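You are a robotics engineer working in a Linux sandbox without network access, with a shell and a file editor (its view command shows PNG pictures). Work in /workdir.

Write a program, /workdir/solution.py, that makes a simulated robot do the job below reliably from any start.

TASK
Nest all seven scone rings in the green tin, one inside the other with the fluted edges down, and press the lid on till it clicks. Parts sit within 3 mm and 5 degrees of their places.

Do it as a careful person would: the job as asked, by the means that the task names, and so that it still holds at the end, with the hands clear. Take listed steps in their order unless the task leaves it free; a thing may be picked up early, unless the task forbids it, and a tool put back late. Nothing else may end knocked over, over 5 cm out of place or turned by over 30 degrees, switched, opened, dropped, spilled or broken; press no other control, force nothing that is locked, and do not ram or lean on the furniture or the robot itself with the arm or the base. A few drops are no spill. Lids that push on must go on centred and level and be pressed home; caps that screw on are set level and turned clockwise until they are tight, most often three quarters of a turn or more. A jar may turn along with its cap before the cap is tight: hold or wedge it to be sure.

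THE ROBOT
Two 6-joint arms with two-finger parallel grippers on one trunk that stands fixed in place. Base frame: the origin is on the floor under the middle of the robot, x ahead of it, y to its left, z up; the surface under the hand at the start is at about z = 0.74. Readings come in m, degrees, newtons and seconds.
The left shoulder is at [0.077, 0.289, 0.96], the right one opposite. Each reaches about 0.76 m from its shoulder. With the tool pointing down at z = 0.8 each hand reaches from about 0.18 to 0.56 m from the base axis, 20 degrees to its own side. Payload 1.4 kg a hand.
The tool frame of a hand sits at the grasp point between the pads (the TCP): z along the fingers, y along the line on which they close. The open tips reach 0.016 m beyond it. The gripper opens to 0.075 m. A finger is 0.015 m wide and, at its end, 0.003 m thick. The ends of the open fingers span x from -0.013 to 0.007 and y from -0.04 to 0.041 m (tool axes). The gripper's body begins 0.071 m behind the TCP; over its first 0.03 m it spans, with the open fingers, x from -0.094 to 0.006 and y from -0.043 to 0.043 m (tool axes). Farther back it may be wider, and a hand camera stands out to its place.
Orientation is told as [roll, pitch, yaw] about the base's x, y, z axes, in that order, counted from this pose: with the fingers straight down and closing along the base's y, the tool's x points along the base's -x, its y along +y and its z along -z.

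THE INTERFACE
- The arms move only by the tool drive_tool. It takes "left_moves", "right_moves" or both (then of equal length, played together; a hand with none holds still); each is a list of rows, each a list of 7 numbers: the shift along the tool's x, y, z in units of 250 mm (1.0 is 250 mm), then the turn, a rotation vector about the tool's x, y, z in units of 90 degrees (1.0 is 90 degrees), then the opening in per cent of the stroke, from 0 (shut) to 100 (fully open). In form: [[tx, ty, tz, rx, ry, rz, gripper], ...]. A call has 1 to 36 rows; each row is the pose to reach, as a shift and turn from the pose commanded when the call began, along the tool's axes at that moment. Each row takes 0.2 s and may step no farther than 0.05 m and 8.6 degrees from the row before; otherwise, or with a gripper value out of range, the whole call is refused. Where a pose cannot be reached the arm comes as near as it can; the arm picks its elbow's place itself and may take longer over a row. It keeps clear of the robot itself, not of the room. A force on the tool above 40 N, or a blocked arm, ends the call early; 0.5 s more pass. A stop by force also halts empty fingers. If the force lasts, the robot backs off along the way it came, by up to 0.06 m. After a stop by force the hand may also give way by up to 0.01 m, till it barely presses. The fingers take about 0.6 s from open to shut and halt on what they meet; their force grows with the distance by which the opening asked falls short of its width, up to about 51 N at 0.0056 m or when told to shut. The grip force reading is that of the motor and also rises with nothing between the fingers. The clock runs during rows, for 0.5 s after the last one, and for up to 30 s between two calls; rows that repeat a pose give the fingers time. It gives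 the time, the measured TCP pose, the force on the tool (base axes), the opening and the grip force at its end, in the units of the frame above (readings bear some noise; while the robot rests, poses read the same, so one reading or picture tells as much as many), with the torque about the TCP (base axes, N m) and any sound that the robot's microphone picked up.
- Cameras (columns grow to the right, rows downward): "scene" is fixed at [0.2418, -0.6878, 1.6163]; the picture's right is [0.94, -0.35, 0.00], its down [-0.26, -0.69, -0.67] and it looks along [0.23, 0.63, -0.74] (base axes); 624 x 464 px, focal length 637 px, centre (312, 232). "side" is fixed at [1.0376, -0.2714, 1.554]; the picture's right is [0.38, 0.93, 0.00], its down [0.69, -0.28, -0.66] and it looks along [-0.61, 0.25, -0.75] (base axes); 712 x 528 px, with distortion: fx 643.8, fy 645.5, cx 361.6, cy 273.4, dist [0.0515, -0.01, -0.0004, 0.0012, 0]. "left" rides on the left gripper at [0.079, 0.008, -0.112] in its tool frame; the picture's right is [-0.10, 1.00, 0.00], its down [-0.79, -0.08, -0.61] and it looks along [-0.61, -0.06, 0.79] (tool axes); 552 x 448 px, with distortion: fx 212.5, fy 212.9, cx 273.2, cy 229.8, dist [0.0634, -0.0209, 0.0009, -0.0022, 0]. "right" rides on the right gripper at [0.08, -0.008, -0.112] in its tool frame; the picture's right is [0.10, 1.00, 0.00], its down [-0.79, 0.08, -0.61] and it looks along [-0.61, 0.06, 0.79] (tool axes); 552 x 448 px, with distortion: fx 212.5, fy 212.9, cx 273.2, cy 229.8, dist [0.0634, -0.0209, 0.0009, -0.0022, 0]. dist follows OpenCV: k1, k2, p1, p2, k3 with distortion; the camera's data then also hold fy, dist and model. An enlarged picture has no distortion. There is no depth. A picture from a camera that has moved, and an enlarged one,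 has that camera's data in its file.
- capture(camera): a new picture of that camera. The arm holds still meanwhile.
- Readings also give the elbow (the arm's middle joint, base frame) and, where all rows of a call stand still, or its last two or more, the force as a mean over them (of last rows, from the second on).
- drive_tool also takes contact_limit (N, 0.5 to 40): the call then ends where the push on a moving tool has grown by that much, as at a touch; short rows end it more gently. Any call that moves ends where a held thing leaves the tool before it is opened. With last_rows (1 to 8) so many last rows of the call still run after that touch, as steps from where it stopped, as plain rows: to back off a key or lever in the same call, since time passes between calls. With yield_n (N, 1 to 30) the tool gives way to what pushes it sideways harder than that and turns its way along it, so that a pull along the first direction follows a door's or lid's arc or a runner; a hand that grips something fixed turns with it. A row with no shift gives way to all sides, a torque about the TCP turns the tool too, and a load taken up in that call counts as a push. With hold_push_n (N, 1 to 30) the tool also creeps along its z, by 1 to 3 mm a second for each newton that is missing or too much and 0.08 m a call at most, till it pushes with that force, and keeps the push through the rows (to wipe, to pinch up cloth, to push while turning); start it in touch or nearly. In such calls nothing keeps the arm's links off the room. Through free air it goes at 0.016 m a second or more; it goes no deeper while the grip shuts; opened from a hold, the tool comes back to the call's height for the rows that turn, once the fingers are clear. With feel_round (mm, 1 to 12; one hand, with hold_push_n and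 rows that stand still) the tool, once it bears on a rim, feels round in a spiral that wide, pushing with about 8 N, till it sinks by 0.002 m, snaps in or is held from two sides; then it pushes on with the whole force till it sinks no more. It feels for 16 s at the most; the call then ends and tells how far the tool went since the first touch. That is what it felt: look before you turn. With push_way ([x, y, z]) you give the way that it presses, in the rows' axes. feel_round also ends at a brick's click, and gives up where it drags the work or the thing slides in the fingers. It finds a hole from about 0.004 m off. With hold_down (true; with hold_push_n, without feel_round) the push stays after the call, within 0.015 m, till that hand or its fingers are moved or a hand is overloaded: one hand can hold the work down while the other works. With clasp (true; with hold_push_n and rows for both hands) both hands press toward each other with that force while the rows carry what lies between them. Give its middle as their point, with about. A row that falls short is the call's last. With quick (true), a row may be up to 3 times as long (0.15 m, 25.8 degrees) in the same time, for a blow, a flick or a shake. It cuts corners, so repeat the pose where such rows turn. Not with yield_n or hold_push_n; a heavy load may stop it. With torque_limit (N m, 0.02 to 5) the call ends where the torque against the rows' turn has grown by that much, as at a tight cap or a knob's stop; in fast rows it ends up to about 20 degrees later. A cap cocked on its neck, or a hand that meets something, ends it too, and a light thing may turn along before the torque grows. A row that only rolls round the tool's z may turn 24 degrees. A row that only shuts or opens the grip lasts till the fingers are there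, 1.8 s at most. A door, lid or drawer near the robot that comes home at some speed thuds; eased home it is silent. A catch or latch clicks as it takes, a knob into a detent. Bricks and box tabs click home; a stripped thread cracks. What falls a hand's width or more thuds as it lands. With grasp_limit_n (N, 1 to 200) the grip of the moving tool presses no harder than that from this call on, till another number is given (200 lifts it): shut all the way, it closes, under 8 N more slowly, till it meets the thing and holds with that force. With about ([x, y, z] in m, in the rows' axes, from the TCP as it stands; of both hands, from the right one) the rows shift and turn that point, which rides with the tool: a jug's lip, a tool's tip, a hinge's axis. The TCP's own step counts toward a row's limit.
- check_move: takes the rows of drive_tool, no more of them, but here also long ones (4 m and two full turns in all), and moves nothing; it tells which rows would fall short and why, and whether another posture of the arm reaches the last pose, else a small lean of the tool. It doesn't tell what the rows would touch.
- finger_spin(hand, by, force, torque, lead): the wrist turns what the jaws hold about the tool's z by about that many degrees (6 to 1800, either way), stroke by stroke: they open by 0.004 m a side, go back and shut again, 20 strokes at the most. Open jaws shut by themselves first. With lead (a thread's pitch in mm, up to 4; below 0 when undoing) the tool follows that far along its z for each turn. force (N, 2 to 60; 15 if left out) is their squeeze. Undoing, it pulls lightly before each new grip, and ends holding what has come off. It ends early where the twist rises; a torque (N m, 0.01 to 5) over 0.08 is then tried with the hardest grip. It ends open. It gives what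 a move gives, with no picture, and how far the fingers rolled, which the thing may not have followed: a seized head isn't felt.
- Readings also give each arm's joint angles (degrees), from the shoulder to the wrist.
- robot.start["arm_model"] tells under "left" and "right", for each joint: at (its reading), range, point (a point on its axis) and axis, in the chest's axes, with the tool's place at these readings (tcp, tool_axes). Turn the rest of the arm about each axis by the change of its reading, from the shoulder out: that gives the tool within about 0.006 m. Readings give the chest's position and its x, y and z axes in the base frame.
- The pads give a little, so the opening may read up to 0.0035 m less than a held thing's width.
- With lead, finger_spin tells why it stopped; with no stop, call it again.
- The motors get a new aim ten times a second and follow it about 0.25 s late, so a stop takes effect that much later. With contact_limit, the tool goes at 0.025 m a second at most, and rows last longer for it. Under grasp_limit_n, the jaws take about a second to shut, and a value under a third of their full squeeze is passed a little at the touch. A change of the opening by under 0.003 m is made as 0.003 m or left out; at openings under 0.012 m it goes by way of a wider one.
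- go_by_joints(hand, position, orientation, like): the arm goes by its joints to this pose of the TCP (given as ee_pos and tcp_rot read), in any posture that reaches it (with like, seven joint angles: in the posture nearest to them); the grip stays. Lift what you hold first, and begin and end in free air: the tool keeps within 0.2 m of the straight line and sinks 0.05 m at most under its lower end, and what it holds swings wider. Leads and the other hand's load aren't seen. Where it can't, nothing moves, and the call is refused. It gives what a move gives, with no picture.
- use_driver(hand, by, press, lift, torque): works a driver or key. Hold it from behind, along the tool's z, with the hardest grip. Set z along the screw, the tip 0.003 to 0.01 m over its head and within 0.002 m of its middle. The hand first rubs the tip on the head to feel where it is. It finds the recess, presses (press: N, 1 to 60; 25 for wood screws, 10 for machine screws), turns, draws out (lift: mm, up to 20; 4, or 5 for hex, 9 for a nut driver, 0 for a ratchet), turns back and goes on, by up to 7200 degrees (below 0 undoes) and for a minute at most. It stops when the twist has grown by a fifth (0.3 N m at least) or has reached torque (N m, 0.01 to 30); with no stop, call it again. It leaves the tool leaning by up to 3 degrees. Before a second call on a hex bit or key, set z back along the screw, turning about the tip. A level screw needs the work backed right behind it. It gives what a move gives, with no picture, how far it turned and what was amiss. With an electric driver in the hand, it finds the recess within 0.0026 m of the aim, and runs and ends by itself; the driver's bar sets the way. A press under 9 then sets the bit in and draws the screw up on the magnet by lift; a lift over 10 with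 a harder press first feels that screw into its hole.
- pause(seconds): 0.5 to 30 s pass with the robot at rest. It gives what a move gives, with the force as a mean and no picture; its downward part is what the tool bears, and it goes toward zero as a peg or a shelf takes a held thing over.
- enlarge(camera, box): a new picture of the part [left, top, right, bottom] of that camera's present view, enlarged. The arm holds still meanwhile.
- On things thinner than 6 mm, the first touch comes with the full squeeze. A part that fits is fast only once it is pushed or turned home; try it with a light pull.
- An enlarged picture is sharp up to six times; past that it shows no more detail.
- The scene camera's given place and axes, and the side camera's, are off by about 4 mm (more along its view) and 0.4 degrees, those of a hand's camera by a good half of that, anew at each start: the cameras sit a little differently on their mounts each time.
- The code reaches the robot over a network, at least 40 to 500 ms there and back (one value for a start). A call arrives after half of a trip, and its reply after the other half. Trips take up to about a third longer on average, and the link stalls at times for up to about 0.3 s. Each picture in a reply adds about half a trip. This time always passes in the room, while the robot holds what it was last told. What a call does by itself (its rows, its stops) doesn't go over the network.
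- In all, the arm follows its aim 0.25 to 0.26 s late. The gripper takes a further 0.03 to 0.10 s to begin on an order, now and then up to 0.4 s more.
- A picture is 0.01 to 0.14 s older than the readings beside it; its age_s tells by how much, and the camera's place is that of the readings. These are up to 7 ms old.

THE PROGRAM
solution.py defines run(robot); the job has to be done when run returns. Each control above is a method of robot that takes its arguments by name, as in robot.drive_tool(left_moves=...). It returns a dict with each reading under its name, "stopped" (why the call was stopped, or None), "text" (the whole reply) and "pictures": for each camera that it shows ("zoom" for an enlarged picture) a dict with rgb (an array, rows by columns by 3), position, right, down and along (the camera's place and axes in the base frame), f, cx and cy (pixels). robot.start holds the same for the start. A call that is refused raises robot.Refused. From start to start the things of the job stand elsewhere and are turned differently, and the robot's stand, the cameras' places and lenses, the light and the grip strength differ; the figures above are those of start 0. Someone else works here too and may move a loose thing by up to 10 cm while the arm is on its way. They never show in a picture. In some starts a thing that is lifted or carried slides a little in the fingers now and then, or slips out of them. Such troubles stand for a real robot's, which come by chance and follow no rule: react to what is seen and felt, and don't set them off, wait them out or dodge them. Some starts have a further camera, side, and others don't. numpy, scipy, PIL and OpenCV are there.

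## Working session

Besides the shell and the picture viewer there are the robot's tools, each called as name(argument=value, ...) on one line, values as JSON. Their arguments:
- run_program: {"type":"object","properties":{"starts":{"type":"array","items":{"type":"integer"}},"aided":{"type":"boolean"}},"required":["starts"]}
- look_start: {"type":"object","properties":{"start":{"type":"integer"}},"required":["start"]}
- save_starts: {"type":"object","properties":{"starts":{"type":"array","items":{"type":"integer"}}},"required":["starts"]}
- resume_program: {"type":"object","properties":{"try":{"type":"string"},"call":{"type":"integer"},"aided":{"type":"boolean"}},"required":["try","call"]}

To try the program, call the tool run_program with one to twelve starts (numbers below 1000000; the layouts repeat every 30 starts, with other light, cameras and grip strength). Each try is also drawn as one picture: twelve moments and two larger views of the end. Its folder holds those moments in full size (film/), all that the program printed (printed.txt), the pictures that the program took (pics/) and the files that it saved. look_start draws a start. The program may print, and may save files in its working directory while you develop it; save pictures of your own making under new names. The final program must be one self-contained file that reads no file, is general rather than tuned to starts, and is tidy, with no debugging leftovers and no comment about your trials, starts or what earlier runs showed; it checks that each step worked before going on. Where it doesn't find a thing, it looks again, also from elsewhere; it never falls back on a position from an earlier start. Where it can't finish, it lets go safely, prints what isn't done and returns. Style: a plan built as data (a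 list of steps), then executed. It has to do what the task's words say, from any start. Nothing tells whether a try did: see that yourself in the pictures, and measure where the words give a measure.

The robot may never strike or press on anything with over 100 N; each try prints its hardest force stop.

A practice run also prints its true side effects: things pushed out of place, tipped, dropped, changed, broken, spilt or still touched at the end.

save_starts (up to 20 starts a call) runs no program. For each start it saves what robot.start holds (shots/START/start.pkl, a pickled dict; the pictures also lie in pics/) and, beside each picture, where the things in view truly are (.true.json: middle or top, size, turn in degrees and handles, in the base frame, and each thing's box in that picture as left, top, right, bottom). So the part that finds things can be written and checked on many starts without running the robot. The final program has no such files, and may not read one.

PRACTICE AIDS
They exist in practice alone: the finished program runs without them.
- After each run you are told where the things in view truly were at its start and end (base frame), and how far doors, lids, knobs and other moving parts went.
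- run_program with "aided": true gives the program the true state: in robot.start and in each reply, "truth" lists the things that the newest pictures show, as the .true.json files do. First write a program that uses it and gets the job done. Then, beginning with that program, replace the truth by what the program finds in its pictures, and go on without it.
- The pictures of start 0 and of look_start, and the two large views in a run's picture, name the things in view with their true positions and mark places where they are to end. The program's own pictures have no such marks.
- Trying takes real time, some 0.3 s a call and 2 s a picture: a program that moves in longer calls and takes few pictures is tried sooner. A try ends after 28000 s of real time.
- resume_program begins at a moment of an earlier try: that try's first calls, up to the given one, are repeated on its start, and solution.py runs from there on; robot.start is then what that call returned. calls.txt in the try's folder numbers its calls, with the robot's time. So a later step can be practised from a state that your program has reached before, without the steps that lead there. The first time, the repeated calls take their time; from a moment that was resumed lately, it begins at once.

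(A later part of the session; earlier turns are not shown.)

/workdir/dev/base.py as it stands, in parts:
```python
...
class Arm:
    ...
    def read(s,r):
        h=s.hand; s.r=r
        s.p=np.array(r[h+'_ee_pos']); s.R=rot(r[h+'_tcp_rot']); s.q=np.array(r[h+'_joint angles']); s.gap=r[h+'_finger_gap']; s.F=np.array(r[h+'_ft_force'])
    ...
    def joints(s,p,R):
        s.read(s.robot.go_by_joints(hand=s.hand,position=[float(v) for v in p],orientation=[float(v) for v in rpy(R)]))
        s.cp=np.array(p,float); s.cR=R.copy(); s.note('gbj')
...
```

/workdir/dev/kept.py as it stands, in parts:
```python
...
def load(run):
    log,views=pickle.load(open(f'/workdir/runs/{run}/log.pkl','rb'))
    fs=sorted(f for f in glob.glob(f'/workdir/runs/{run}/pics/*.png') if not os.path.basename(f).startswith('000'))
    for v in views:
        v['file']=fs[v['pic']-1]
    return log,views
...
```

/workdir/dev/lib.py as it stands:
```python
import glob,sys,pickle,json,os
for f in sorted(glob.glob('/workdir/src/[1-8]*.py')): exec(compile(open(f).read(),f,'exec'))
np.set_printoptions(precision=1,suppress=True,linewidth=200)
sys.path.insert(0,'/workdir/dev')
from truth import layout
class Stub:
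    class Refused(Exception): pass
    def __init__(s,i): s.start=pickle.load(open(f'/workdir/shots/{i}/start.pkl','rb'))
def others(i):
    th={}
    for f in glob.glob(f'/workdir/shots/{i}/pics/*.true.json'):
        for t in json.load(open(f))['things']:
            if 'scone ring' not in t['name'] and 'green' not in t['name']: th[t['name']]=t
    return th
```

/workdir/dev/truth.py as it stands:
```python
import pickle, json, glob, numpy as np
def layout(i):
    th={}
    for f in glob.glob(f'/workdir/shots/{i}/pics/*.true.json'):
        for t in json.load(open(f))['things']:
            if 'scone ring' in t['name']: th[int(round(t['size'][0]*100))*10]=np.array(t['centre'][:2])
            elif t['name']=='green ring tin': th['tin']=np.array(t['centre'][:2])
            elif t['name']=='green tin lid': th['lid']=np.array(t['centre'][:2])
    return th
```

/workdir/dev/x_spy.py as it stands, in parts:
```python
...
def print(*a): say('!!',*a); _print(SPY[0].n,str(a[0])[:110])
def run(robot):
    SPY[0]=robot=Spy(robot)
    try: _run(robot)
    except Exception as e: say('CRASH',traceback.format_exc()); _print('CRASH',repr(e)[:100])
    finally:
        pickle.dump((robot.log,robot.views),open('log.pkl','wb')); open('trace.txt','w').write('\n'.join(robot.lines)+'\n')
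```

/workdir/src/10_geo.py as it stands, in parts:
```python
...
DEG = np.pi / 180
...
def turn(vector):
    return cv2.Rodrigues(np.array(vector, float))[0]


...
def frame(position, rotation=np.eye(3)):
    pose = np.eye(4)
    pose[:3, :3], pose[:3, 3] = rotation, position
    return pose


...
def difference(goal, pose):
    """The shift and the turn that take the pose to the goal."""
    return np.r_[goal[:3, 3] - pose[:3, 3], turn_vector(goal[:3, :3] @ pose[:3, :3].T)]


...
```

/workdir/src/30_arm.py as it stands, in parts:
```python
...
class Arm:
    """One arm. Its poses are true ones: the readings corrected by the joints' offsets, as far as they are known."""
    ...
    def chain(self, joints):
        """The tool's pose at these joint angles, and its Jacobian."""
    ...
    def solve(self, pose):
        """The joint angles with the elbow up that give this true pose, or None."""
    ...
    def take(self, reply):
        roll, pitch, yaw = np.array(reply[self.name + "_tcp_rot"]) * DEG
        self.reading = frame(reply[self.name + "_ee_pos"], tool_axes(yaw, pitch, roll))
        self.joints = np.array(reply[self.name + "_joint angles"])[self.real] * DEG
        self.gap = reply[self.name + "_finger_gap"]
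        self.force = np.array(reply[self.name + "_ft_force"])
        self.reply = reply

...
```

run_program(starts=[60,62,63,65,66,67,69,70,71,73,74,77], aided=true)

```text
start 60: the program ran to its end; ended at 570 s after 580 calls; force stops 0; side effects: none; picture: runs/019_start60/film.png
truly, at the start (base frame, m): green ring tin middle [0.57, -0.084, 0.76], turned 64.0 degrees; fluted scone ring middle [0.469, 0.092, 0.756], turned -120.0 degrees; fluted scone ring middle [0.453, -0.088, 0.756], turned 61.0 degrees; fluted scone ring middle [0.545, -0.24, 0.756], turned -2.0 degrees; fluted scone ring middle [0.556, 0.062, 0.756], turned 126.0 degrees; fluted scone ring middle [0.435, -0.206, 0.756], turned 17.0 degrees; fluted scone ring middle [0.341, -0.055, 0.756], turned 58.0 degrees; fluted scone ring middle [0.489, -0.33, 0.756], turned -93.0 degrees; green tin lid middle [0.576, 0.2, 0.757], turned -4.0 degrees
truly, at the end (base frame, m): green ring tin middle [0.566, -0.085, 0.76], turned 66.0 degrees; fluted scone ring middle [0.557, -0.089, 0.76], turned -147.0 degrees; fluted scone ring middle [0.56, -0.088, 0.76], turned 59.0 degrees; fluted scone ring middle [0.563, -0.087, 0.76], turned 15.0 degrees; fluted scone ring middle [0.566, -0.086, 0.76], turned 103.0 degrees; fluted scone ring middle [0.565, -0.083, 0.76], turned 30.0 degrees; fluted scone ring middle [0.567, -0.085, 0.76], turned 39.0 degrees; fluted scone ring middle [0.568, -0.085, 0.76], turned -63.0 degrees; green tin lid middle [0.566, -0.085, 0.788], turned -41.0 degrees; spare oven door middle [0.497, -0.623, 0.78], turned -90.0 degrees; brass keeper nut middle [0.389, -0.782, 0.8], turned -90.0 degrees
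362 Could not nest the 30 mm ring: the right hand does not settle where it should.
385 Could not nest the 30 mm ring: the right hand does not settle where it should.
408 Could not nest the 30 mm ring: the right hand does not settle where it should.
511 Could not press the lid on: the right hand does not settle where it should.
580 All seven rings are nested in the tin and the lid has clicked on.

start 62: the program ran to its end; ended at 361 s after 386 calls; force stops 0; side effects: none; picture: runs/019_start62/film.png
truly, at the start (base frame, m): green ring tin middle [0.436, 0.119, 0.76], turned 123.0 degrees; fluted scone ring middle [0.575, -0.231, 0.756], turned -167.0 degrees; fluted scone ring middle [0.24, -0.094, 0.756], turned -165.0 degrees; fluted scone ring middle [0.602, -0.042, 0.756], turned -41.0 degrees; fluted scone ring middle [0.445, 0.271, 0.756], turned 151.0 degrees; fluted scone ring middle [0.364, -0.031, 0.756], turned -175.0 degrees; fluted scone ring middle [0.605, 0.11, 0.756], turned 145.0 degrees; fluted scone ring middle [0.466, -0.202, 0.756], turned -63.0 degrees; green tin lid middle [0.597, 0.265, 0.757], turned 31.0 degrees; spare oven door middle [0.497, -0.573, 0.78], turned -90.0 degrees; black pivot nut middle [0.421, -0.682, 0.797], turned -90.0 degrees; brass keeper nut middle [0.389, -0.732, 0.8], turned -90.0 degrees; latch keeper middle [0.421, -0.732, 0.784], turned -90.0 degrees; brass keeper nut middle [0.453, -0.732, 0.8], turned -90.0 degrees; new latch middle [0.421, -0.738, 0.799], turned -90.0 degrees
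truly, at the end (base frame, m): green ring tin middle [0.436, 0.118, 0.76], turned 122.0 degrees; fluted scone ring middle [0.436, 0.118, 0.76], turned -127.0 degrees; fluted scone ring middle [0.436, 0.12, 0.76], turned -125.0 degrees; fluted scone ring middle [0.438, 0.118, 0.76], turned -21.0 degrees; fluted scone ring middle [0.437, 0.117, 0.76], turned 130.0 degrees; fluted scone ring middle [0.438, 0.119, 0.76], turned -156.0 degrees; fluted scone ring middle [0.438, 0.119, 0.76], turned 138.0 degrees; fluted scone ring middle [0.437, 0.12, 0.76], turned -30.0 degrees; green tin lid middle [0.436, 0.118, 0.788], turned 10.0 degrees; black pivot nut middle [0.421, -0.682, 0.797], turned -90.0 degrees; spare oven door middle [0.497, -0.573, 0.78], turned -90.0 degrees; brass keeper nut middle [0.389, -0.732, 0.8], turned -90.0 degrees; latch keeper middle [0.421, -0.732, 0.784], turned -90.0 degrees; new latch middle [0.421, -0.738, 0.799], turned -90.0 degrees
386 All seven rings are nested in the tin and the lid has clicked on.

start 63: the program ran to its end; ended at 402 s after 401 calls; force stops 0; side effects: none; picture: runs/019_start63/film.png
truly, at the start (base frame, m): green ring tin middle [0.463, -0.109, 0.76], turned -158.0 degrees; fluted scone ring middle [0.344, -0.244, 0.756], turned 14.0 degrees; fluted scone ring middle [0.383, 0.044, 0.756], turned -3.0 degrees; fluted scone ring middle [0.244, -0.193, 0.756], turned -87.0 degrees; fluted scone ring middle [0.3, 0.042, 0.756], turned 40.0 degrees; fluted scone ring middle [0.596, -0.168, 0.756], turned 139.0 degrees; fluted scone ring middle [0.575, 0.15, 0.756], turned -73.0 degrees; fluted scone ring middle [0.527, -0.301, 0.756], turned -89.0 degrees; green tin lid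 middle [0.577, 0.311, 0.757], turned -161.0 degrees; black pivot nut middle [0.421, -0.682, 0.797], turned -90.0 degrees; spare oven door middle [0.497, -0.573, 0.78], turned -90.0 degrees; brass keeper nut middle [0.389, -0.732, 0.8], turned -90.0 degrees; latch keeper middle [0.421, -0.732, 0.784], turned -90.0 degrees; brass keeper nut middle [0.453, -0.732, 0.8], turned -90.0 degrees; new latch middle [0.421, -0.737, 0.799], turned -90.0 degrees
truly, at the end (base frame, m): green ring tin middle [0.46, -0.104, 0.76], turned -158.0 degrees; fluted scone ring middle [0.458, -0.105, 0.76], turned 30.0 degrees; fluted scone ring middle [0.459, -0.105, 0.76], turned -24.0 degrees; fluted scone ring middle [0.46, -0.104, 0.76], turned -92.0 degrees; fluted scone ring middle [0.462, -0.103, 0.76], turned 22.0 degrees; fluted scone ring middle [0.463, -0.102, 0.76], turned 152.0 degrees; fluted scone ring middle [0.462, -0.103, 0.76], turned -103.0 degrees; fluted scone ring middle [0.461, -0.103, 0.76], turned -63.0 degrees; green tin lid middle [0.46, -0.104, 0.788], turned 152.0 degrees; spare oven door middle [0.497, -0.573, 0.78], turned -90.0 degrees; brass keeper nut middle [0.389, -0.732, 0.8], turned -90.0 degrees; latch keeper middle [0.421, -0.732, 0.784], turned -90.0 degrees; brass keeper nut middle [0.453, -0.732, 0.8], turned -90.0 degrees; new latch middle [0.421, -0.737, 0.799], turned -90.0 degrees
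193 Could not nest the 60 mm ring: the 60 mm ring is no longer where it was.
401 All seven rings are nested in the tin and the lid has clicked on.

start 65: the program ran to its end; ended at 604 s after 511 calls; force stops 0; side effects: none; picture: runs/019_start65/film.png
truly, at the start (base frame, m): green ring tin middle [0.461, -0.045, 0.76], turned -4.0 degrees; fluted scone ring middle [0.334, -0.206, 0.756], turned -8.0 degrees; fluted scone ring middle [0.467, 0.059, 0.756], turned -141.0 degrees; fluted scone ring middle [0.52, -0.345, 0.756], turned -19.0 degrees; fluted scone ring middle [0.295, -0.086, 0.756], turned -49.0 degrees; fluted scone ring middle [0.603, -0.01, 0.756], turned 36.0 degrees; fluted scone ring middle [0.407, 0.245, 0.756], turned 158.0 degrees; fluted scone ring middle [0.512, -0.24, 0.756], turned 14.0 degrees; green tin lid middle [0.593, 0.292, 0.757], turned -175.0 degrees; spare oven door middle [0.497, -0.623, 0.78], turned -90.0 degrees; black pivot nut middle [0.421, -0.732, 0.797], turned -90.0 degrees; brass keeper nut middle [0.389, -0.782, 0.8], turned -90.0 degrees; latch keeper middle [0.421, -0.782, 0.784], turned -90.0 degrees; brass keeper nut middle [0.453, -0.782, 0.8], turned -90.0 degrees; new latch middle [0.421, -0.787, 0.799], turned -90.0 degrees
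truly, at the end (base frame, m): green ring tin middle [0.46, -0.044, 0.76], turned -4.0 degrees; fluted scone ring middle [0.46, -0.044, 0.76], turned 6.0 degrees; fluted scone ring middle [0.461, -0.044, 0.76], turned -147.0 degrees; fluted scone ring middle [0.458, -0.043, 0.76], turned 12.0 degrees; fluted scone ring middle [0.457, -0.044, 0.76], turned -59.0 degrees; fluted scone ring middle [0.456, -0.041, 0.76], turned 45.0 degrees; fluted scone ring middle [0.459, -0.043, 0.76], turned 122.0 degrees; fluted scone ring middle [0.461, -0.044, 0.76], turned 40.0 degrees; green tin lid middle [0.46, -0.044, 0.788], turned 145.0 degrees; spare oven door middle [0.497, -0.623, 0.78], turned -90.0 degrees; black pivot nut middle [0.421, -0.732, 0.797], turned -90.0 degrees; brass keeper nut middle [0.389, -0.782, 0.8], turned -90.0 degrees
264 Could not nest the 50 mm ring: the 50 mm ring is no longer where it was.
352 Could not nest the 40 mm ring: the left hand does not settle where it should.
511 All seven rings are nested in the tin and the lid has clicked on.

start 66: the program ran to its end; ended at 389 s after 398 calls; force stops 0; side effects: none; picture: runs/019_start66/film.png
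truly, at the start (base frame, m): green ring tin middle [0.298, 0.147, 0.76], turned -92.0 degrees; fluted scone ring middle [0.422, 0.209, 0.756], turned -135.0 degrees; fluted scone ring middle [0.298, 0.467, 0.756], turned 118.0 degrees; fluted scone ring middle [0.482, 0.096, 0.756], turned 40.0 degrees; fluted scone ring middle [0.537, 0.247, 0.756], turned -148.0 degrees; fluted scone ring middle [0.433, 0.337, 0.756], turned 133.0 degrees; fluted scone ring middle [0.468, 0.457, 0.756], turned -35.0 degrees; fluted scone ring middle [0.685, 0.2, 0.756], turned -47.0 degrees; green tin lid middle [0.295, 0.627, 0.757], turned 130.0 degrees; leaflet middle [0.675, 0.5, 0.873], turned -46.0 degrees
truly, at the end (base frame, m): green ring tin middle [0.298, 0.146, 0.76], turned -92.0 degrees; fluted scone ring middle [0.296, 0.148, 0.76], turned -155.0 degrees; fluted scone ring middle [0.298, 0.147, 0.76], turned 45.0 degrees; fluted scone ring middle [0.298, 0.146, 0.76], turned 33.0 degrees; fluted scone ring middle [0.298, 0.145, 0.76], turned 179.0 degrees; fluted scone ring middle [0.297, 0.146, 0.76], turned 90.0 degrees; fluted scone ring middle [0.298, 0.146, 0.76], turned -91.0 degrees; fluted scone ring middle [0.298, 0.147, 0.76], turned -70.0 degrees; green tin lid middle [0.298, 0.146, 0.788], turned 39.0 degrees
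197 Could not nest the 60 mm ring: the 60 mm ring is no longer where it was.
398 All seven rings are nested in the tin and the lid has clicked on.

start 67: the program ran to its end; ended at 824 s after 688 calls; force stops 0; side effects: none; picture: runs/019_start67/film.png
truly, at the start (base frame, m): green ring tin middle [0.527, -0.07, 0.76], turned -89.0 degrees; fluted scone ring middle [0.475, 0.132, 0.756], turned -145.0 degrees; fluted scone ring middle [0.485, 0.233, 0.756], turned -128.0 degrees; fluted scone ring middle [0.546, -0.192, 0.756], turned 162.0 degrees; fluted scone ring middle [0.266, 0.005, 0.756], turned 171.0 degrees; fluted scone ring middle [0.386, 0.02, 0.756], turned -49.0 degrees; fluted scone ring middle [0.638, -0.061, 0.756], turned -93.0 degrees; fluted scone ring middle [0.321, -0.211, 0.756], turned 128.0 degrees; green tin lid middle [0.351, 0.244, 0.757], turned 92.0 degrees; spare oven door middle [0.497, -0.623, 0.78], turned -90.0 degrees; black pivot nut middle [0.421, -0.732, 0.797], turned -90.0 degrees; brass keeper nut middle [0.389, -0.782, 0.8], turned -90.0 degrees; latch keeper middle [0.421, -0.782, 0.784], turned -90.0 degrees; brass keeper nut middle [0.453, -0.782, 0.8], turned -90.0 degrees; new latch middle [0.421, -0.788, 0.799], turned -90.0 degrees
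truly, at the end (base frame, m): green ring tin middle [0.504, -0.051, 0.76], turned -90.0 degrees; fluted scone ring middle [0.499, -0.048, 0.76], turned -163.0 degrees; fluted scone ring middle [0.502, -0.049, 0.76], turned -159.0 degrees; fluted scone ring middle [0.499, -0.05, 0.76], turned 173.0 degrees; fluted scone ring middle [0.501, -0.05, 0.76], turned 141.0 degrees; fluted scone ring middle [0.504, -0.051, 0.76], turned -65.0 degrees; fluted scone ring middle [0.503, -0.052, 0.76], turned -89.0 degrees; fluted scone ring middle [0.505, -0.052, 0.76], turned 134.0 degrees; green tin lid middle [0.503, -0.051, 0.789], turned 62.0 degrees; spare oven door middle [0.497, -0.623, 0.78], turned -90.0 degrees; black pivot nut middle [0.421, -0.732, 0.797], turned -90.0 degrees; brass keeper nut middle [0.389, -0.782, 0.8], turned -90.0 degrees
438 Could not press the lid on: the lid did not click.
521 Could not press the lid on: the lid is nowhere to be seen.
604 Could not press the lid on: the lid is nowhere to be seen.
687 Could not press the lid on: the lid is nowhere to be seen.
688 Not done: press the lid on; take the hands clear.

start 69: the program ran to its end; ended at 251 s after 201 calls; force stops 0; side effects: none; picture: runs/019_start69/film.png
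truly, at the start (base frame, m): green ring tin middle [0.503, 0.075, 0.76], turned 0.0 degrees; fluted scone ring middle [0.5, -0.014, 0.756], turned 80.0 degrees; fluted scone ring middle [0.351, -0.119, 0.756], turned -34.0 degrees; fluted scone ring middle [0.368, -0.224, 0.756], turned 32.0 degrees; fluted scone ring middle [0.579, -0.029, 0.756], turned -167.0 degrees; fluted scone ring middle [0.245, -0.066, 0.756], turned -115.0 degrees; fluted scone ring middle [0.339, 0.226, 0.756], turned -97.0 degrees; fluted scone ring middle [0.599, -0.209, 0.756], turned 29.0 degrees; green tin lid middle [0.629, 0.338, 0.757], turned -70.0 degrees
truly, at the end (base frame, m): green ring tin middle [0.502, 0.076, 0.76], turned -1.0 degrees; fluted scone ring middle [0.5, -0.014, 0.756], turned 80.0 degrees; fluted scone ring middle [0.351, -0.119, 0.756], turned -34.0 degrees; fluted scone ring middle [0.368, -0.224, 0.756], turned 32.0 degrees; fluted scone ring middle [0.579, -0.029, 0.756], turned -167.0 degrees; fluted scone ring middle [0.245, -0.066, 0.756], turned -115.0 degrees; fluted scone ring middle [0.343, 0.258, 0.756], turned -120.0 degrees; fluted scone ring middle [0.503, 0.076, 0.76], turned 61.0 degrees; green tin lid middle [0.629, 0.338, 0.757], turned -70.0 degrees; black pivot nut middle [0.421, -0.632, 0.797], turned -90.0 degrees; spare oven door middle [0.497, -0.523, 0.78], turned -90.0 degrees; brass keeper nut middle [0.389, -0.682, 0.8], turned -90.0 degrees; latch keeper middle [0.421, -0.682, 0.784], turned -90.0 degrees; brass keeper nut middle [0.453, -0.682, 0.8], turned -90.0 degrees; new latch middle [0.421, -0.688, 0.799], turned -90.0 degrees
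129 Could not nest the 80 mm ring: the 80 mm ring does not show between the fingers.
153 Could not nest the 80 mm ring: the 80 mm ring does not show between the fingers.
177 Could not nest the 80 mm ring: the 80 mm ring does not show between the fingers.
198 Could not nest the 80 mm ring: the left arm stopped short (stopped in row 6 (left hand): the held thing left t
201 Not done: nest the 80 mm ring; nest the 70 mm ring; nest the 60 mm ring; nest the 50 mm ring; nest the 40 mm r

start 70: the program ran to its end; ended at 399 s after 421 calls; force stops 0; side effects: none; picture: runs/019_start70/film.png
truly, at the start (base frame, m): green ring tin middle [0.48, -0.116, 0.76], turned -50.0 degrees; fluted scone ring middle [0.46, 0.148, 0.756], turned 120.0 degrees; fluted scone ring middle [0.309, -0.079, 0.756], turned 54.0 degrees; fluted scone ring middle [0.609, -0.194, 0.756], turned -133.0 degrees; fluted scone ring middle [0.611, -0.064, 0.756], turned -75.0 degrees; fluted scone ring middle [0.413, -0.325, 0.756], turned -119.0 degrees; fluted scone ring middle [0.487, 0.049, 0.756], turned -70.0 degrees; fluted scone ring middle [0.607, -0.334, 0.756], turned -132.0 degrees; green tin lid middle [0.571, 0.292, 0.757], turned 109.0 degrees
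truly, at the end (base frame, m): green ring tin middle [0.469, -0.105, 0.76], turned -52.0 degrees; fluted scone ring middle [0.468, -0.103, 0.76], turned 94.0 degrees; fluted scone ring middle [0.467, -0.105, 0.76], turned 34.0 degrees; fluted scone ring middle [0.468, -0.108, 0.76], turned -122.0 degrees; fluted scone ring middle [0.47, -0.11, 0.76], turned -76.0 degrees; fluted scone ring middle [0.469, -0.107, 0.76], turned -91.0 degrees; fluted scone ring middle [0.47, -0.104, 0.76], turned -95.0 degrees; fluted scone ring middle [0.468, -0.102, 0.76], turned -106.0 degrees; green tin lid middle [0.469, -0.105, 0.788], turned 66.0 degrees; spare oven door middle [0.497, -0.623, 0.78], turned -90.0 degrees; black pivot nut middle [0.421, -0.732, 0.797], turned -90.0 degrees; brass keeper nut middle [0.389, -0.782, 0.8], turned -90.0 degrees
107 Could not nest the 80 mm ring: the 80 mm ring is no longer where it was.
421 All seven rings are nested in the tin and the lid has clicked on.

start 71: the program ran to its end; ended at 510 s after 434 calls; force stops 0; side effects: none; picture: runs/019_start71/film.png
truly, at the start (base frame, m): green ring tin middle [0.307, -0.12, 0.76], turned 18.0 degrees; fluted scone ring middle [0.39, 0.11, 0.756], turned 25.0 degrees; fluted scone ring middle [0.561, -0.055, 0.756], turned 149.0 degrees; fluted scone ring middle [0.481, -0.1, 0.756], turned 58.0 degrees; fluted scone ring middle [0.369, 0.19, 0.756], turned 24.0 degrees; fluted scone ring middle [0.466, -0.204, 0.756], turned 169.0 degrees; fluted scone ring middle [0.496, 0.081, 0.756], turned 19.0 degrees; fluted scone ring middle [0.547, -0.343, 0.756], turned 174.0 degrees; green tin lid middle [0.552, 0.255, 0.757], turned 98.0 degrees
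truly, at the end (base frame, m): green ring tin middle [0.304, -0.116, 0.76], turned 17.0 degrees; fluted scone ring middle [0.304, -0.117, 0.76], turned -6.0 degrees; fluted scone ring middle [0.305, -0.117, 0.76], turned 158.0 degrees; fluted scone ring middle [0.307, -0.116, 0.76], turned 69.0 degrees; fluted scone ring middle [0.304, -0.116, 0.76], turned -18.0 degrees; fluted scone ring middle [0.305, -0.116, 0.76], turned -167.0 degrees; fluted scone ring middle [0.304, -0.116, 0.76], turned -16.0 degrees; fluted scone ring middle [0.304, -0.115, 0.76], turned -152.0 degrees; green tin lid middle [0.304, -0.116, 0.788], turned 42.0 degrees; spare oven door middle [0.497, -0.623, 0.78], turned -90.0 degrees; brass keeper nut middle [0.389, -0.782, 0.8], turned -90.0 degrees
150 Could not nest the 80 mm ring: the left hand does not settle where it should.
434 All seven rings are nested in the tin and the lid has clicked on.

start 73: the program ran to its end; ended at 423 s after 308 calls; force stops 0; side effects: none; picture: runs/019_start73/film.png
truly, at the start (base frame, m): green ring tin middle [0.372, -0.196, 0.76], turned -89.0 degrees; fluted scone ring middle [0.517, 0.159, 0.756], turned -168.0 degrees; fluted scone ring middle [0.31, -0.005, 0.756], turned -125.0 degrees; fluted scone ring middle [0.503, -0.108, 0.756], turned -65.0 degrees; fluted scone ring middle [0.414, 0.188, 0.756], turned 108.0 degrees; fluted scone ring middle [0.481, 0.061, 0.756], turned -142.0 degrees; fluted scone ring middle [0.617, 0.093, 0.756], turned 102.0 degrees; fluted scone ring middle [0.56, -0.214, 0.756], turned 15.0 degrees; green tin lid middle [0.428, 0.326, 0.757], turned -120.0 degrees
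truly, at the end (base frame, m): green ring tin middle [0.372, -0.123, 0.76], turned -108.0 degrees; fluted scone ring middle [0.517, 0.159, 0.756], turned -168.0 degrees; fluted scone ring middle [0.31, -0.005, 0.756], turned -125.0 degrees; fluted scone ring middle [0.503, -0.108, 0.756], turned -65.0 degrees; fluted scone ring middle [0.414, 0.188, 0.756], turned 108.0 degrees; fluted scone ring middle [0.494, 0.071, 0.756], turned -154.0 degrees; fluted scone ring middle [0.371, -0.119, 0.76], turned 40.0 degrees; fluted scone ring middle [0.37, -0.122, 0.76], turned 5.0 degrees; green tin lid middle [0.428, 0.326, 0.757], turned -120.0 degrees; black pivot nut middle [0.421, -0.632, 0.797], turned -90.0 degrees; spare oven door middle [0.497, -0.523, 0.78], turned -90.0 degrees; brass keeper nut middle [0.389, -0.682, 0.8], turned -90.0 degrees; latch keeper middle [0.421, -0.682, 0.784], turned -90.0 degrees; brass keeper nut middle [0.453, -0.682, 0.8], turned -90.0 degrees; new latch middle [0.421, -0.688, 0.799], turned -90.0 degrees
179 Could not nest the 70 mm ring: the right hand does not settle where it should.
220 Could not nest the 70 mm ring: the 70 mm ring has slipped.
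272 Could not nest the 70 mm ring: the right hand does not settle where it should.
300 Could not nest the 70 mm ring: the tin is not where it was.
308 Not done: nest the 70 mm ring; nest the 60 mm ring; nest the 50 mm ring; nest the 40 mm ring; nest the 30 mm r

start 74: the program ran to its end; ended at 224 s after 180 calls; force stops 0; side effects: none; picture: runs/019_start74/film.png
truly, at the start (base frame, m): green ring tin middle [0.577, -0.123, 0.76], turned 19.0 degrees; fluted scone ring middle [0.431, -0.156, 0.756], turned 60.0 degrees; fluted scone ring middle [0.486, -0.002, 0.756], turned -67.0 degrees; fluted scone ring middle [0.317, -0.052, 0.756], turned -79.0 degrees; fluted scone ring middle [0.352, 0.033, 0.756], turned -24.0 degrees; fluted scone ring middle [0.527, -0.265, 0.756], turned -55.0 degrees; fluted scone ring middle [0.369, 0.234, 0.756], turned 155.0 degrees; fluted scone ring middle [0.324, -0.28, 0.756], turned -93.0 degrees; green tin lid middle [0.653, 0.226, 0.757], turned -90.0 degrees
truly, at the end (base frame, m): green ring tin middle [0.529, -0.145, 0.76], turned 17.0 degrees; fluted scone ring middle [0.431, -0.156, 0.756], turned 60.0 degrees; fluted scone ring middle [0.486, -0.002, 0.756], turned -67.0 degrees; fluted scone ring middle [0.317, -0.052, 0.756], turned -79.0 degrees; fluted scone ring middle [0.352, 0.033, 0.756], turned -24.0 degrees; fluted scone ring middle [0.527, -0.265, 0.756], turned -55.0 degrees; fluted scone ring middle [0.369, 0.234, 0.756], turned 155.0 degrees; fluted scone ring middle [0.391, -0.302, 0.756], turned -91.0 degrees; green tin lid middle [0.653, 0.226, 0.757], turned -90.0 degrees; spare oven door middle [0.497, -0.623, 0.78], turned -90.0 degrees; black pivot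 nut middle [0.421, -0.732, 0.797], turned -90.0 degrees; brass keeper nut middle [0.389, -0.782, 0.8], turned -90.0 degrees
112 Could not nest the 90 mm ring: the 90 mm ring has slipped.
124 Could not nest the 90 mm ring: the 90 mm ring is no longer where it was.
148 Could not nest the 90 mm ring: the tin is not where it was.
172 Could not nest the 90 mm ring: the tin is not where it was.
180 Not done: nest the 90 mm ring; nest the 80 mm ring; nest the 70 mm ring; nest the 60 mm ring; nest the 50 mm r

start 77: the program ran to its end; ended at 464 s after 442 calls; force stops 0; side effects: none; picture: runs/019_start77/film.png
truly, at the start (base frame, m): green ring tin middle [0.597, -0.14, 0.76], turned 167.0 degrees; fluted scone ring middle [0.391, -0.008, 0.756], turned 103.0 degrees; fluted scone ring middle [0.414, 0.064, 0.756], turned -82.0 degrees; fluted scone ring middle [0.457, -0.185, 0.756], turned -170.0 degrees; fluted scone ring middle [0.398, 0.154, 0.756], turned -174.0 degrees; fluted scone ring middle [0.39, -0.092, 0.756], turned -124.0 degrees; fluted scone ring middle [0.583, 0.082, 0.756], turned 45.0 degrees; fluted scone ring middle [0.524, -0.345, 0.756], turned -163.0 degrees; green tin lid middle [0.583, 0.291, 0.757], turned 13.0 degrees; spare oven door middle [0.497, -0.623, 0.78], turned -90.0 degrees; black pivot nut middle [0.421, -0.732, 0.797], turned -90.0 degrees; brass keeper nut middle [0.389, -0.782, 0.8], turned -90.0 degrees; latch keeper middle [0.421, -0.782, 0.784], turned -90.0 degrees; brass keeper nut middle [0.453, -0.782, 0.8], turned -90.0 degrees; new latch middle [0.421, -0.788, 0.799], turned -90.0 degrees
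truly, at the end (base frame, m): green ring tin middle [0.531, -0.261, 0.76], turned 127.0 degrees; fluted scone ring middle [0.391, -0.008, 0.756], turned 103.0 degrees; fluted scone ring middle [0.414, 0.064, 0.756], turned -82.0 degrees; fluted scone ring middle [0.457, -0.185, 0.756], turned -170.0 degrees; fluted scone ring middle [0.398, 0.154, 0.756], turned -174.0 degrees; fluted scone ring middle [0.39, -0.092, 0.756], turned -124.0 degrees; fluted scone ring middle [0.583, 0.082, 0.756], turned 45.0 degrees; fluted scone ring middle [0.506, -0.345, 0.776], turned -157.0 degrees; green tin lid middle [0.583, 0.291, 0.757], turned 13.0 degrees; spare oven door middle [0.497, -0.623, 0.78], turned -90.0 degrees
106 Could not nest the 90 mm ring: the 90 mm ring has slipped.
223 Could not nest the 90 mm ring: the 90 mm ring is nowhere to be seen.
334 Could not nest the 90 mm ring: the 90 mm ring is nowhere to be seen.
441 Could not nest the 90 mm ring: the 90 mm ring is nowhere to be seen.
442 Not done: nest the 90 mm ring; nest the 80 mm ring; nest the 70 mm ring; nest the 60 mm ring; nest the 50 mm r
```

```bash
cd /workdir; for s in 74 77; do echo == $s; grep -v -e learn -e 'sight glance' runs/019_start$s/trace.txt | cut -c1-170 | head -32; done
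```

```text
== 74
 35 calibrated right [ 0.2 -2.1 -2.2]
 60 calibrated left [ 3.   0.9 -3.3]
 71   sight measure 90 sup 0.65 d [-2.1 -0.4  0.7] z 0.7 tilt [-0.  -0.1] vs true [-2.8 -4.4]
 73   sight measure 90 sup 0.64 d [-0.5 -0.4  0.5] z 0.5 tilt [-0.1  0.1] vs true [-2.8 -4.6]
 75   sight measure 90 sup 0.61 d [-0.9 -0.   0. ] z -0.3 tilt [-0.2  0.2] vs true [-3.1 -4.4]
 77   sight measure 90 sup 0.58 d [-0.4  0.   0.1] z -0.8 tilt [-0.3  0.2] vs true [-3.2 -4.3]
 79   sight measure 90 sup 0.57 d [-0.2  0.1  0.5] z -1.0 tilt [-0.3  0.1] vs true [-3.  -4.1]
 82   sight note_hold 90 sup 0.51 d [0.2 0.9 2.9] z 57.5 tilt [ 0.3 -2.1] vs true [-1.6 -3.4]
 82 picked 90 right lean 20 gap 0.7 grip_height 23.2 sup 0.51 tilt [ 0.4 -2.4]
 84   sight view_tin tin sup 0.41 d [-2.7  2.3 -4.9] z -4.9 tilt [-0.7 -0.9] vs true [-3.8  3.5]
 84   tin sup 0.42 z -5.1 tilt [-0.9 -1. ] foot [-2.9 -4.9 59.7] err [-4.3 -1.5 -3.3] tilt [1.  0.3]/1
 86   tin sup 0.42 z -6.5 tilt [-0.8 -0.6] foot [ 5.3  1.4 59.7] err [-0.5 -0.4  0.7] tilt [-0.2 -0.1]/1
 88   tin sup 0.47 z -5.7 tilt [-1.  -0.7] foot [-2.5 -1.5 40.3] err [-1.  -0.2  0.3] tilt [0.9 0.2]/2
 90   tin sup 0.43 z -6.6 tilt [-0.7 -0.6] foot [ 2.1  0.3 56.1] err [-1.6 -0.5  1.1] tilt [ 0.1 -0.1]/1
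 92   tin sup 0.48 z -5.9 tilt [-0.9 -0.7] foot [-3.4  2.2 45.7] err [-1.8  0.5  0.7] tilt [1.  0.1]/2
 94   tin sup 0.43 z -5.7 tilt [-0.9 -0.9] foot [ 1.9  1.5 49.1] err [-0.7 -1.2  0.1] tilt [ 0.2 -0. ]/1
 96   tin sup 0.47 z -5.4 tilt [-1.  -0.9] foot [-2.3  1.2 37.4] err [-0.7 -0.5 -0.6] tilt [0.9 0.1]/2
 98   tin sup 0.47 z -5.6 tilt [-0.9 -0.8] foot [ 0.2  0.9 43.9] err [-1.4 -0.8 -0.1] tilt [0.5 0.1]/1
100   tin sup 0.47 z -6.0 tilt [-0.9 -0.9] foot [ 3.2  0.4 40.1] err [-1.5 -0.3 -0.9] tilt [-0.1 -0.1]/1
102   tin sup 0.46 z -6.0 tilt [-1.  -0.8] foot [ 3.5  0.4 40. ] err [-0.4 -0.4 -0. ] tilt [-1.  -0.3]/0
104   tin sup 0.47 z -6.7 tilt [-0.9 -0.9] foot [ 3.4  0.1 39.5] err [-0.7 -0.7 -0.5] tilt [-1.4 -0.5]/1
106   tin sup 0.46 z -7.4 tilt [-0.8 -0.7] foot [ 3.5  0.1 39.6] err [-1.5 -0.7 -0.4] tilt [-1.  -0.3]/1
108   tin sup 0.47 z -7.3 tilt [-0.9 -0.8] foot [ 4.1 -1.2 39.7] err [-1.  -2.1 -0.3] tilt [-1.4 -0.4]/1
110   tin sup 0.47 z -7.5 tilt [ 0.2 -1. ] foot [ 4.1  0.1 36.9] err [-1.3 -0.6 -1.1] tilt [-1.1  0.1]/2
112 !! Could not nest the 90 mm ring: the 90 mm ring has slipped.
119 put down 90 [ 321.1 -284.1]
124   sight measure 90 sup 0.10 d [ 32.4 -19.8  -8.1] z -8.1 tilt [0.2 0. ] vs true [-27.1  -4.4]
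124 !! Could not nest the 90 mm ring: the 90 mm ring is no longer where it was.
135   sight measure 90 sup 0.65 d [-1.4  0.2 -1.7] z -1.7 tilt [-0.1 -0. ] vs true [-2.7 -5.9]
137   sight measure 90 sup 0.64 d [-0.8 -0.1  0.2] z -2.1 tilt [-0.1  0.1] vs true [-3.1 -5.9]
139   sight measure 90 sup 0.61 d [-1.   0.6  0. ] z -2.7 tilt [-0.2  0.3] vs true [-3.6 -5.1]
141   sight measure 90 sup 0.57 d [-0.5  0.2  0.7] z -2.7 tilt [-0.3  0.2] vs true [-3.6 -4.9]
== 77
 35 calibrated right [ 0.1  1.4 -0.7]
 60 calibrated left [ 2.9  0.3 -1.3]
 71   sight measure 90 sup 0.61 d [0.5 4.1 2.2] z 2.2 tilt [0.7 0.3] vs true [-3.4  1.3]
 73   sight measure 90 sup 0.55 d [0.5 0.8 0.7] z 2.4 tilt [0.4 0.4] vs true [-2.5  2.1]
 75   sight measure 90 sup 0.53 d [-0.1  0.1  0.7] z 2.7 tilt [0.4 0.5] vs true [-2.4  2. ]
 77   sight measure 90 sup 0.50 d [ 0.8  0.1 -0.1] z 2.4 tilt [0.2 0.4] vs true [-1.6  1.7]
 79   sight measure 90 sup 0.49 d [ 0.7  0.1 -0.1] z 2.5 tilt [0.1 0.5] vs true [-1.5  1. ]
 82   sight note_hold 90 sup 0.40 d [1.6 2.5 0.4] z 53.1 tilt [ 0.5 -1.2] vs true [0.3 3.7]
 82 picked 90 right lean 24 gap 1.4 grip_height 21.7 sup 0.38 tilt [ 1.4 -1.1]
 84   sight view_tin tin sup 0.45 d [2.3 3.6 6.5] z 6.5 tilt [-0.   0.3] vs true [ 4.7 -1.3]
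 84   tin sup 0.45 z 6.5 tilt [-0.   0.4] foot [-2.4 -0.  61.3] err [-0.5  0.8  1.3] tilt [-0.2 -0.2]/1
 86   tin sup 0.48 z 6.6 tilt [-0.   0.3] foot [-2.6 -0.7 47.8] err [-1.5 -0.8 -0.2] tilt [ 0.5 -0.2]/1
 88   tin sup 0.50 z 6.6 tilt [-0.   0.1] foot [-0.3  0.  41.4] err [-0.1 -0.  -0.6] tilt [ 0.6 -0.1]/1
 90   tin sup 0.49 z 6.5 tilt [-0.   0.3] foot [ 4.3  1.1 40.2] err [ 0.2 -0.1  0.2] tilt [-0.3 -0.3]/1
 92   tin sup 0.49 z 5.9 tilt [-0.   0.4] foot [ 4.6  0.5 39.7] err [ 0.2 -0.8 -0.3] tilt [-1.2 -0.5]/2
 94   tin sup 0.49 z 6.1 tilt [-0.   0.4] foot [ 4.6  1.  40. ] err [ 0.2 -0.2 -0.1] tilt [-1.4 -0.4]/2
 96   tin sup 0.49 z 5.8 tilt [0.2 0.2] foot [ 4.5  1.1 39.4] err [-0.7 -0.  -0.6] tilt [-0.7 -0.3]/2
 98   tin sup 0.49 z 5.5 tilt [0.  0.5] foot [ 4.8  1.2 39.5] err [-0.6 -0.1 -0.5] tilt [-1.3 -0.5]/2
100   tin sup 0.49 z 8.0 tilt [ 2.2 -0.4] foot [ 6.9  0.3 36.2] err [ 0.7 -0.6 -1.8] tilt [-1.6 -0.2]/3
102   tin sup 0.50 z 7.8 tilt [ 2.7 -0.7] foot [ 7.1  0.3 35.1] err [-0.2 -0.5 -1.8] tilt [-1.3 -0.2]/4
104   tin sup 0.49 z 8.2 tilt [ 2.7 -0.3] foot [ 4.4 -0.3 32.2] err [-1.8 -0.2 -2.7] tilt [-0.8 -0.1]/8
106 !! Could not nest the 90 mm ring: the 90 mm ring has slipped.
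113 put down 90 [ 521.7 -344.8]
223 !! Could not nest the 90 mm ring: the 90 mm ring is nowhere to be seen.
334 !! Could not nest the 90 mm ring: the 90 mm ring is nowhere to be seen.
441 !! Could not nest the 90 mm ring: the 90 mm ring is nowhere to be seen.
442 !! Not done: nest the 90 mm ring; nest the 80 mm ring; nest the 70 mm ring; nest the 60 mm ring; nest the 50 mm ring; nest the 40 mm ring; nest the 30 mm ring; press 
```

```bash
cd /workdir; cat > dev/joints.py <<'E'
exec(open('/workdir/dev/lib.py').read())
def table(run):
    """per drive call: n, arm, joints read, joint error aim-reading (deg), step of the aim (deg), step of reading"""
    log,_=pickle.load(open(f'/workdir/runs/{run}/log.pkl','rb'))
    st=Stub(int(run.split('start')[1])%30)
    arms={n:Arm(st,n) for n in('left','right')}
    out=[]; first={}
    for n,k,kw,r in log:
        if k!='drive_tool': continue
        name='left' if 'left_moves' in kw else 'right'; a=arms[name]
        other=arms['right' if name=='left' else 'left']
        if other.name not in first: other.take(r); first[other.name]=other.reading; other.aim=other.reading
        rows=np.array(kw[name+'_moves']); before=a.joints.copy(); aim0=a.aim
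        row=rows[-1]; a.take(r)
        a.aim=aim0@frame(row[:3]*.25,turn(row[3:6]*90*DEG))
        bad=r['stopped'] or 'out of reach' in r['text']
        if name not in first or bad: first[name]=1; a.aim=a.reading if bad else None; 
        if a.aim is None: a.aim=a.reading; a.unknown=True; continue
        J=a.chain(a.joints)[1]
        out.append(dict(n=n,arm=name,q=a.joints/DEG,e=np.linalg.solve(J,difference(a.aim,a.reading))/DEG,da=np.linalg.solve(J,difference(a.aim,aim0))/DEG,dq=(a.joints-before)/DEG,rows=len(rows),miss=difference(a.aim,a.reading)[:3]*1000,force=a.force,unknown=getattr(a,'unknown',False)))
    return out
if __name__=='__main__':
    for t in table(sys.argv[1]):
        if int(sys.argv[2])<=t['n']<=int(sys.argv[3]): print(t['n'],t['arm'][0],t['rows'],'q',t['q'],'da',t['da'],'dq',t['dq'],'e',t['e'].round(2),'F',t['force'],'?'*t['unknown'])
E
python dev/joints.py 019_start74 66 112; python - <<'E'
import pickle
log,_=pickle.load(open('/workdir/runs/019_start74/log.pkl','rb'))
print(log[88][3]['text']); print(log[88][2])
E
```

```text
67 l 9 q [ 7.3 51.3 42.  70.  87.6 -0.8] da [  -1.8  106.2 -193.2   82.3    0.4    1.4] dq [ -3.6  57.1 -78.2  16.3  -0.2  -0.3] e [-0.2  0.3 -0.4  0.4  0.1 -0.1] F [ 0.  -1.1  0.2] 
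69 l 10 q [  0.3  -5.6 114.6  71.1  87.5  -1. ] da [-15.  -50.   40.2  26.9   0.9  -8.2] dq [ -7.  -56.9  72.6   1.1  -0.1  -0.2] e [-0.5  0.2 -0.4  0.6 -0.  -0.4] F [1.1 0.7 0.5] 
70 r 8 q [ -7.8  -1.4 141.7  17.1  84.   -7.9] da [ 18.1  23.6  18.3 -60.7  -3.3 -15.1] dq [ 23.2   6.7  25.5 -52.2  -3.3  -8.9] e [-0.4 -0.   0.5  0.1 -0.3 -0.6] F [ 0.1 -0.8  1.2] ?
72 r 3 q [ -7.8   1.3 144.9  11.5  84.   -8.2] da [ 0.1  3.1  3.  -6.1  0.   0.1] dq [ 0.   2.7  3.2 -5.6  0.  -0.3] e [-0.3  0.2  0.4 -0.2 -0.3 -0.3] F [-0.1  0.2  1.8] ?
74 r 3 q [ -7.7   5.  146.2   6.4  84.   -8.1] da [ 0.1  3.8  1.2 -5.   0.   0.1] dq [ 0.1  3.7  1.3 -5.1  0.   0.1] e [-0.2  0.2  0.4 -0.1 -0.3 -0.2] F [-0.3 -1.   2.6] ?
76 r 2 q [ -7.7   7.3 147.2   3.2  84.   -8.1] da [ 0.1  2.4  1.  -3.4  0.   0.1] dq [ 0.   2.3  1.  -3.2  0.   0. ] e [-0.2  0.2  0.4 -0.2 -0.3 -0.1] F [ 0.7 -0.1  1.1] ?
78 r 2 q [ -7.7   8.2 147.4   2.   84.   -8.1] da [ 0.   0.8  0.3 -1.1  0.   0. ] dq [ 0.   0.9  0.2 -1.2  0.   0. ] e [-0.2  0.2  0.3 -0.1 -0.3 -0.1] F [-0.1 -1.   1.3] ?
80 r 2 q [ -7.8   8.2 147.7   1.6  83.8  -8.1] da [ 0.  0. -0.  0. -0.  0.] dq [-0.1  0.   0.3 -0.4 -0.2  0. ] e [-0.1  0.2  0.1  0.2 -0.  -0.1] F [ 1.3 -0.9  1.5] ?
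81 r 6 q [ -7.7  -3.2 142.3  18.9  83.8  -8. ] da [ 0.  -9.3 -7.7 17.   0.   0. ] dq [  0.1 -11.4  -5.4  17.3   0.    0.1] e [-0.2  0.1 -0.6  0.7 -0.1 -0.3] F [ 0.2 -0.9 -2. ] ?
83 r 12 q [14.  58.4 48.3 51.7 88.1 -3.1] da [   9.8  115.4 -220.6  105.8   -0.1   -6. ] dq [ 21.7  61.6 -94.   32.8   4.3   4.9] e [-0.1  0.2 -1.   0.2  0.   0. ] F [-14.   -4.5  -3.1] ?
85 r 2 q [14.4 59.7 46.3 51.1 88.2 -2.9] da [ 0.4  1.6 -0.7 -0.8  0.2  0.4] dq [ 0.4  1.3 -2.  -0.6  0.1  0.2] e [-0.1  0.3  0.4 -0.1  0.2  0.2] F [12.7  3.1  1. ] ?
87 r 2 q [14.4 59.  51.6 47.6 88.1 -2.9] da [-0.  -1.4  5.  -3.5 -0.  -0. ] dq [ 0.  -0.7  5.3 -3.5 -0.1  0. ] e [-0.1 -0.7  0.4 -0.3  0.2  0.2] F [10.6  2.3  0.2] ?
89 r 2 q [14.5 58.7 49.  49.7 88.2 -2.8] da [ 0.1  0.7 -3.5  2.8  0.   0.1] dq [ 0.1 -0.3 -2.6  2.1  0.1  0.1] e [-0.   0.2 -0.2  0.3  0.2  0.2] F [ 1.5 -0.6 -0.4] ?
91 r 2 q [14.6 58.9 50.6 48.7 88.2 -2.7] da [ 0.  -0.5  2.3 -1.8  0.   0. ] dq [ 0.1  0.2  1.6 -1.   0.   0.1] e [-0.1 -0.6  0.6 -0.6  0.3  0.1] F [4.  0.  0.2] ?
93 r 2 q [14.3 59.  49.9 48.6 88.1 -2.8] da [-0.3  0.8 -1.   0.2 -0.1 -0.3] dq [-0.3  0.1 -0.7 -0.1 -0.1 -0.1] e [-0.2  0.2  0.5 -0.4  0.1 -0.2] F [6.7 2.  0.3] ?
95 r 2 q [14.4 59.2 52.  47.  88.1 -2.7] da [-0.1 -0.5  2.3 -1.8 -0.  -0.1] dq [ 0.1  0.2  2.1 -1.6  0.   0.1] e [-0.3 -0.6  0.7 -0.7  0.1 -0.2] F [ 3.9 -0.1 -0.7] ?
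97 r 2 q [14.3 59.  50.9 47.8 88.1 -2.9] da [-0.2  0.3 -1.9  1.6 -0.1 -0.2] dq [-0.1 -0.2 -1.1  0.8  0.  -0.2] e [-0.4 -0.1 -0.1  0.1  0.  -0.2] F [-4.5 -0.5 -1.6] ?
99 r 2 q [14.1 59.2 51.6 46.3 88.1 -3. ] da [-0.1  0.2  1.9 -2.1 -0.  -0.1] dq [-0.2  0.2  0.7 -1.5  0.  -0.1] e [-0.4 -0.2  1.3 -0.6  0.1 -0.2] F [3.6 2.1 1.2] ?
101 r 2 q [14.1 57.9 54.3 44.1 88.  -3.1] da [ 0.  -0.7  2.7 -2.   0.   0. ] dq [ 0.  -1.3  2.7 -2.2 -0.1 -0.1] e [-0.3  0.5  1.1 -0.2  0.1 -0.2] F [12.5  3.7  2.4] ?
103 r 2 q [14.2 57.  56.4 42.3 88.1 -3. ] da [ 0.1 -0.5  2.4 -1.8  0.   0.1] dq [ 0.1 -0.9  2.1 -1.8  0.1  0.1] e [-0.3  0.8  1.5 -0.4  0.1 -0.1] F [4.  2.1 3.1] ?
105 r 2 q [14.3 57.7 55.  43.6 88.2 -3.1] da [ 0.1  1.6 -2.1  2.   0.1 -0. ] dq [ 0.1  0.7 -1.4  1.3  0.1 -0.1] e [-0.2  1.6  0.8  0.5  0.1 -0.1] F [-6.2 -0.9  3.2] ?
107 r 2 q [14.2 57.3 55.9 42.7 88.1 -3.1] da [ 0.1 -0.6  2.3 -1.8  0.   0.1] dq [-0.1 -0.4  0.9 -0.9 -0.1  0. ] e [-0.1  1.5  2.2 -0.4  0.2 -0. ] F [13.4  3.9  6.2] ?
109 r 3 q [14.6 57.9 55.2 43.1 88.5 -3. ] da [ 0.2  1.8 -0.4  0.1  0.  -0. ] dq [ 0.4  0.6 -0.7  0.4  0.4  0.1] e [-0.2  2.7  2.5 -0.7 -0.2 -0.1] F [-8.8 -2.8  7.4] ?
111 r 3 q [14.6 58.9 57.9 40.6 88.6 -3.1] da [ 0.1 -0.2  3.  -2.9  0.   0.1] dq [ 0.   1.   2.7 -2.5  0.1 -0.1] e [-0.2  1.9  2.1 -0.9 -0.2  0.1] F [-1.6 -1.2  6.6] ?
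clock: 121.5
left_ee_pos: [0.2609, 0.2928, 0.9594]
left_tcp_rot: [-2.5, 0.0, -1.3]
left_ft_force: [1.1, -0.2, -0.3]
left_wrist_torque: [-0.05, -0.07, 0.04]
left_finger_gap: 0.0751
left_grip_force: 0.2
left_joint angles: [0.3, -5.7, 0.0, 114.6, 71.1, 87.5, -1.0]
left_elbow: [0.054, 0.3, 1.2233]
right_ee_pos: [0.5909, -0.1599, 0.841]
right_tcp_rot: [0.7, -22.7, 17.5]
right_ft_force: [1.5, -0.6, -0.4]
right_wrist_torque: [0.01, -0.02, 0.06]
right_finger_gap: 0.0007
right_grip_force: 51.6
right_joint angles: [14.5, 58.7, 0.0, 49.0, 49.7, 88.2, -2.8]
right_elbow: [0.2981, -0.2391, 1.0968]
right joints allow a turn about the tool's z of: [120.0, -110.0]
chest position: [0.0001, 0.0, 0.9599]
chest axes: [[1.0, 0.0, 0.0], [0.0, 1.0, 0.0], [0.0, 0.0, 1.0]]
{'right_moves': [[-0.01198915159664704, 0.0016059837282416112, -0.016059992650758304, 0.0, 0.0, 0.0, 0.0], [-0.023978303193294526, 0.0032119674564832223, -0.03211998530151661, 0.0, 0.0, 0.0, 0.0]]}
```

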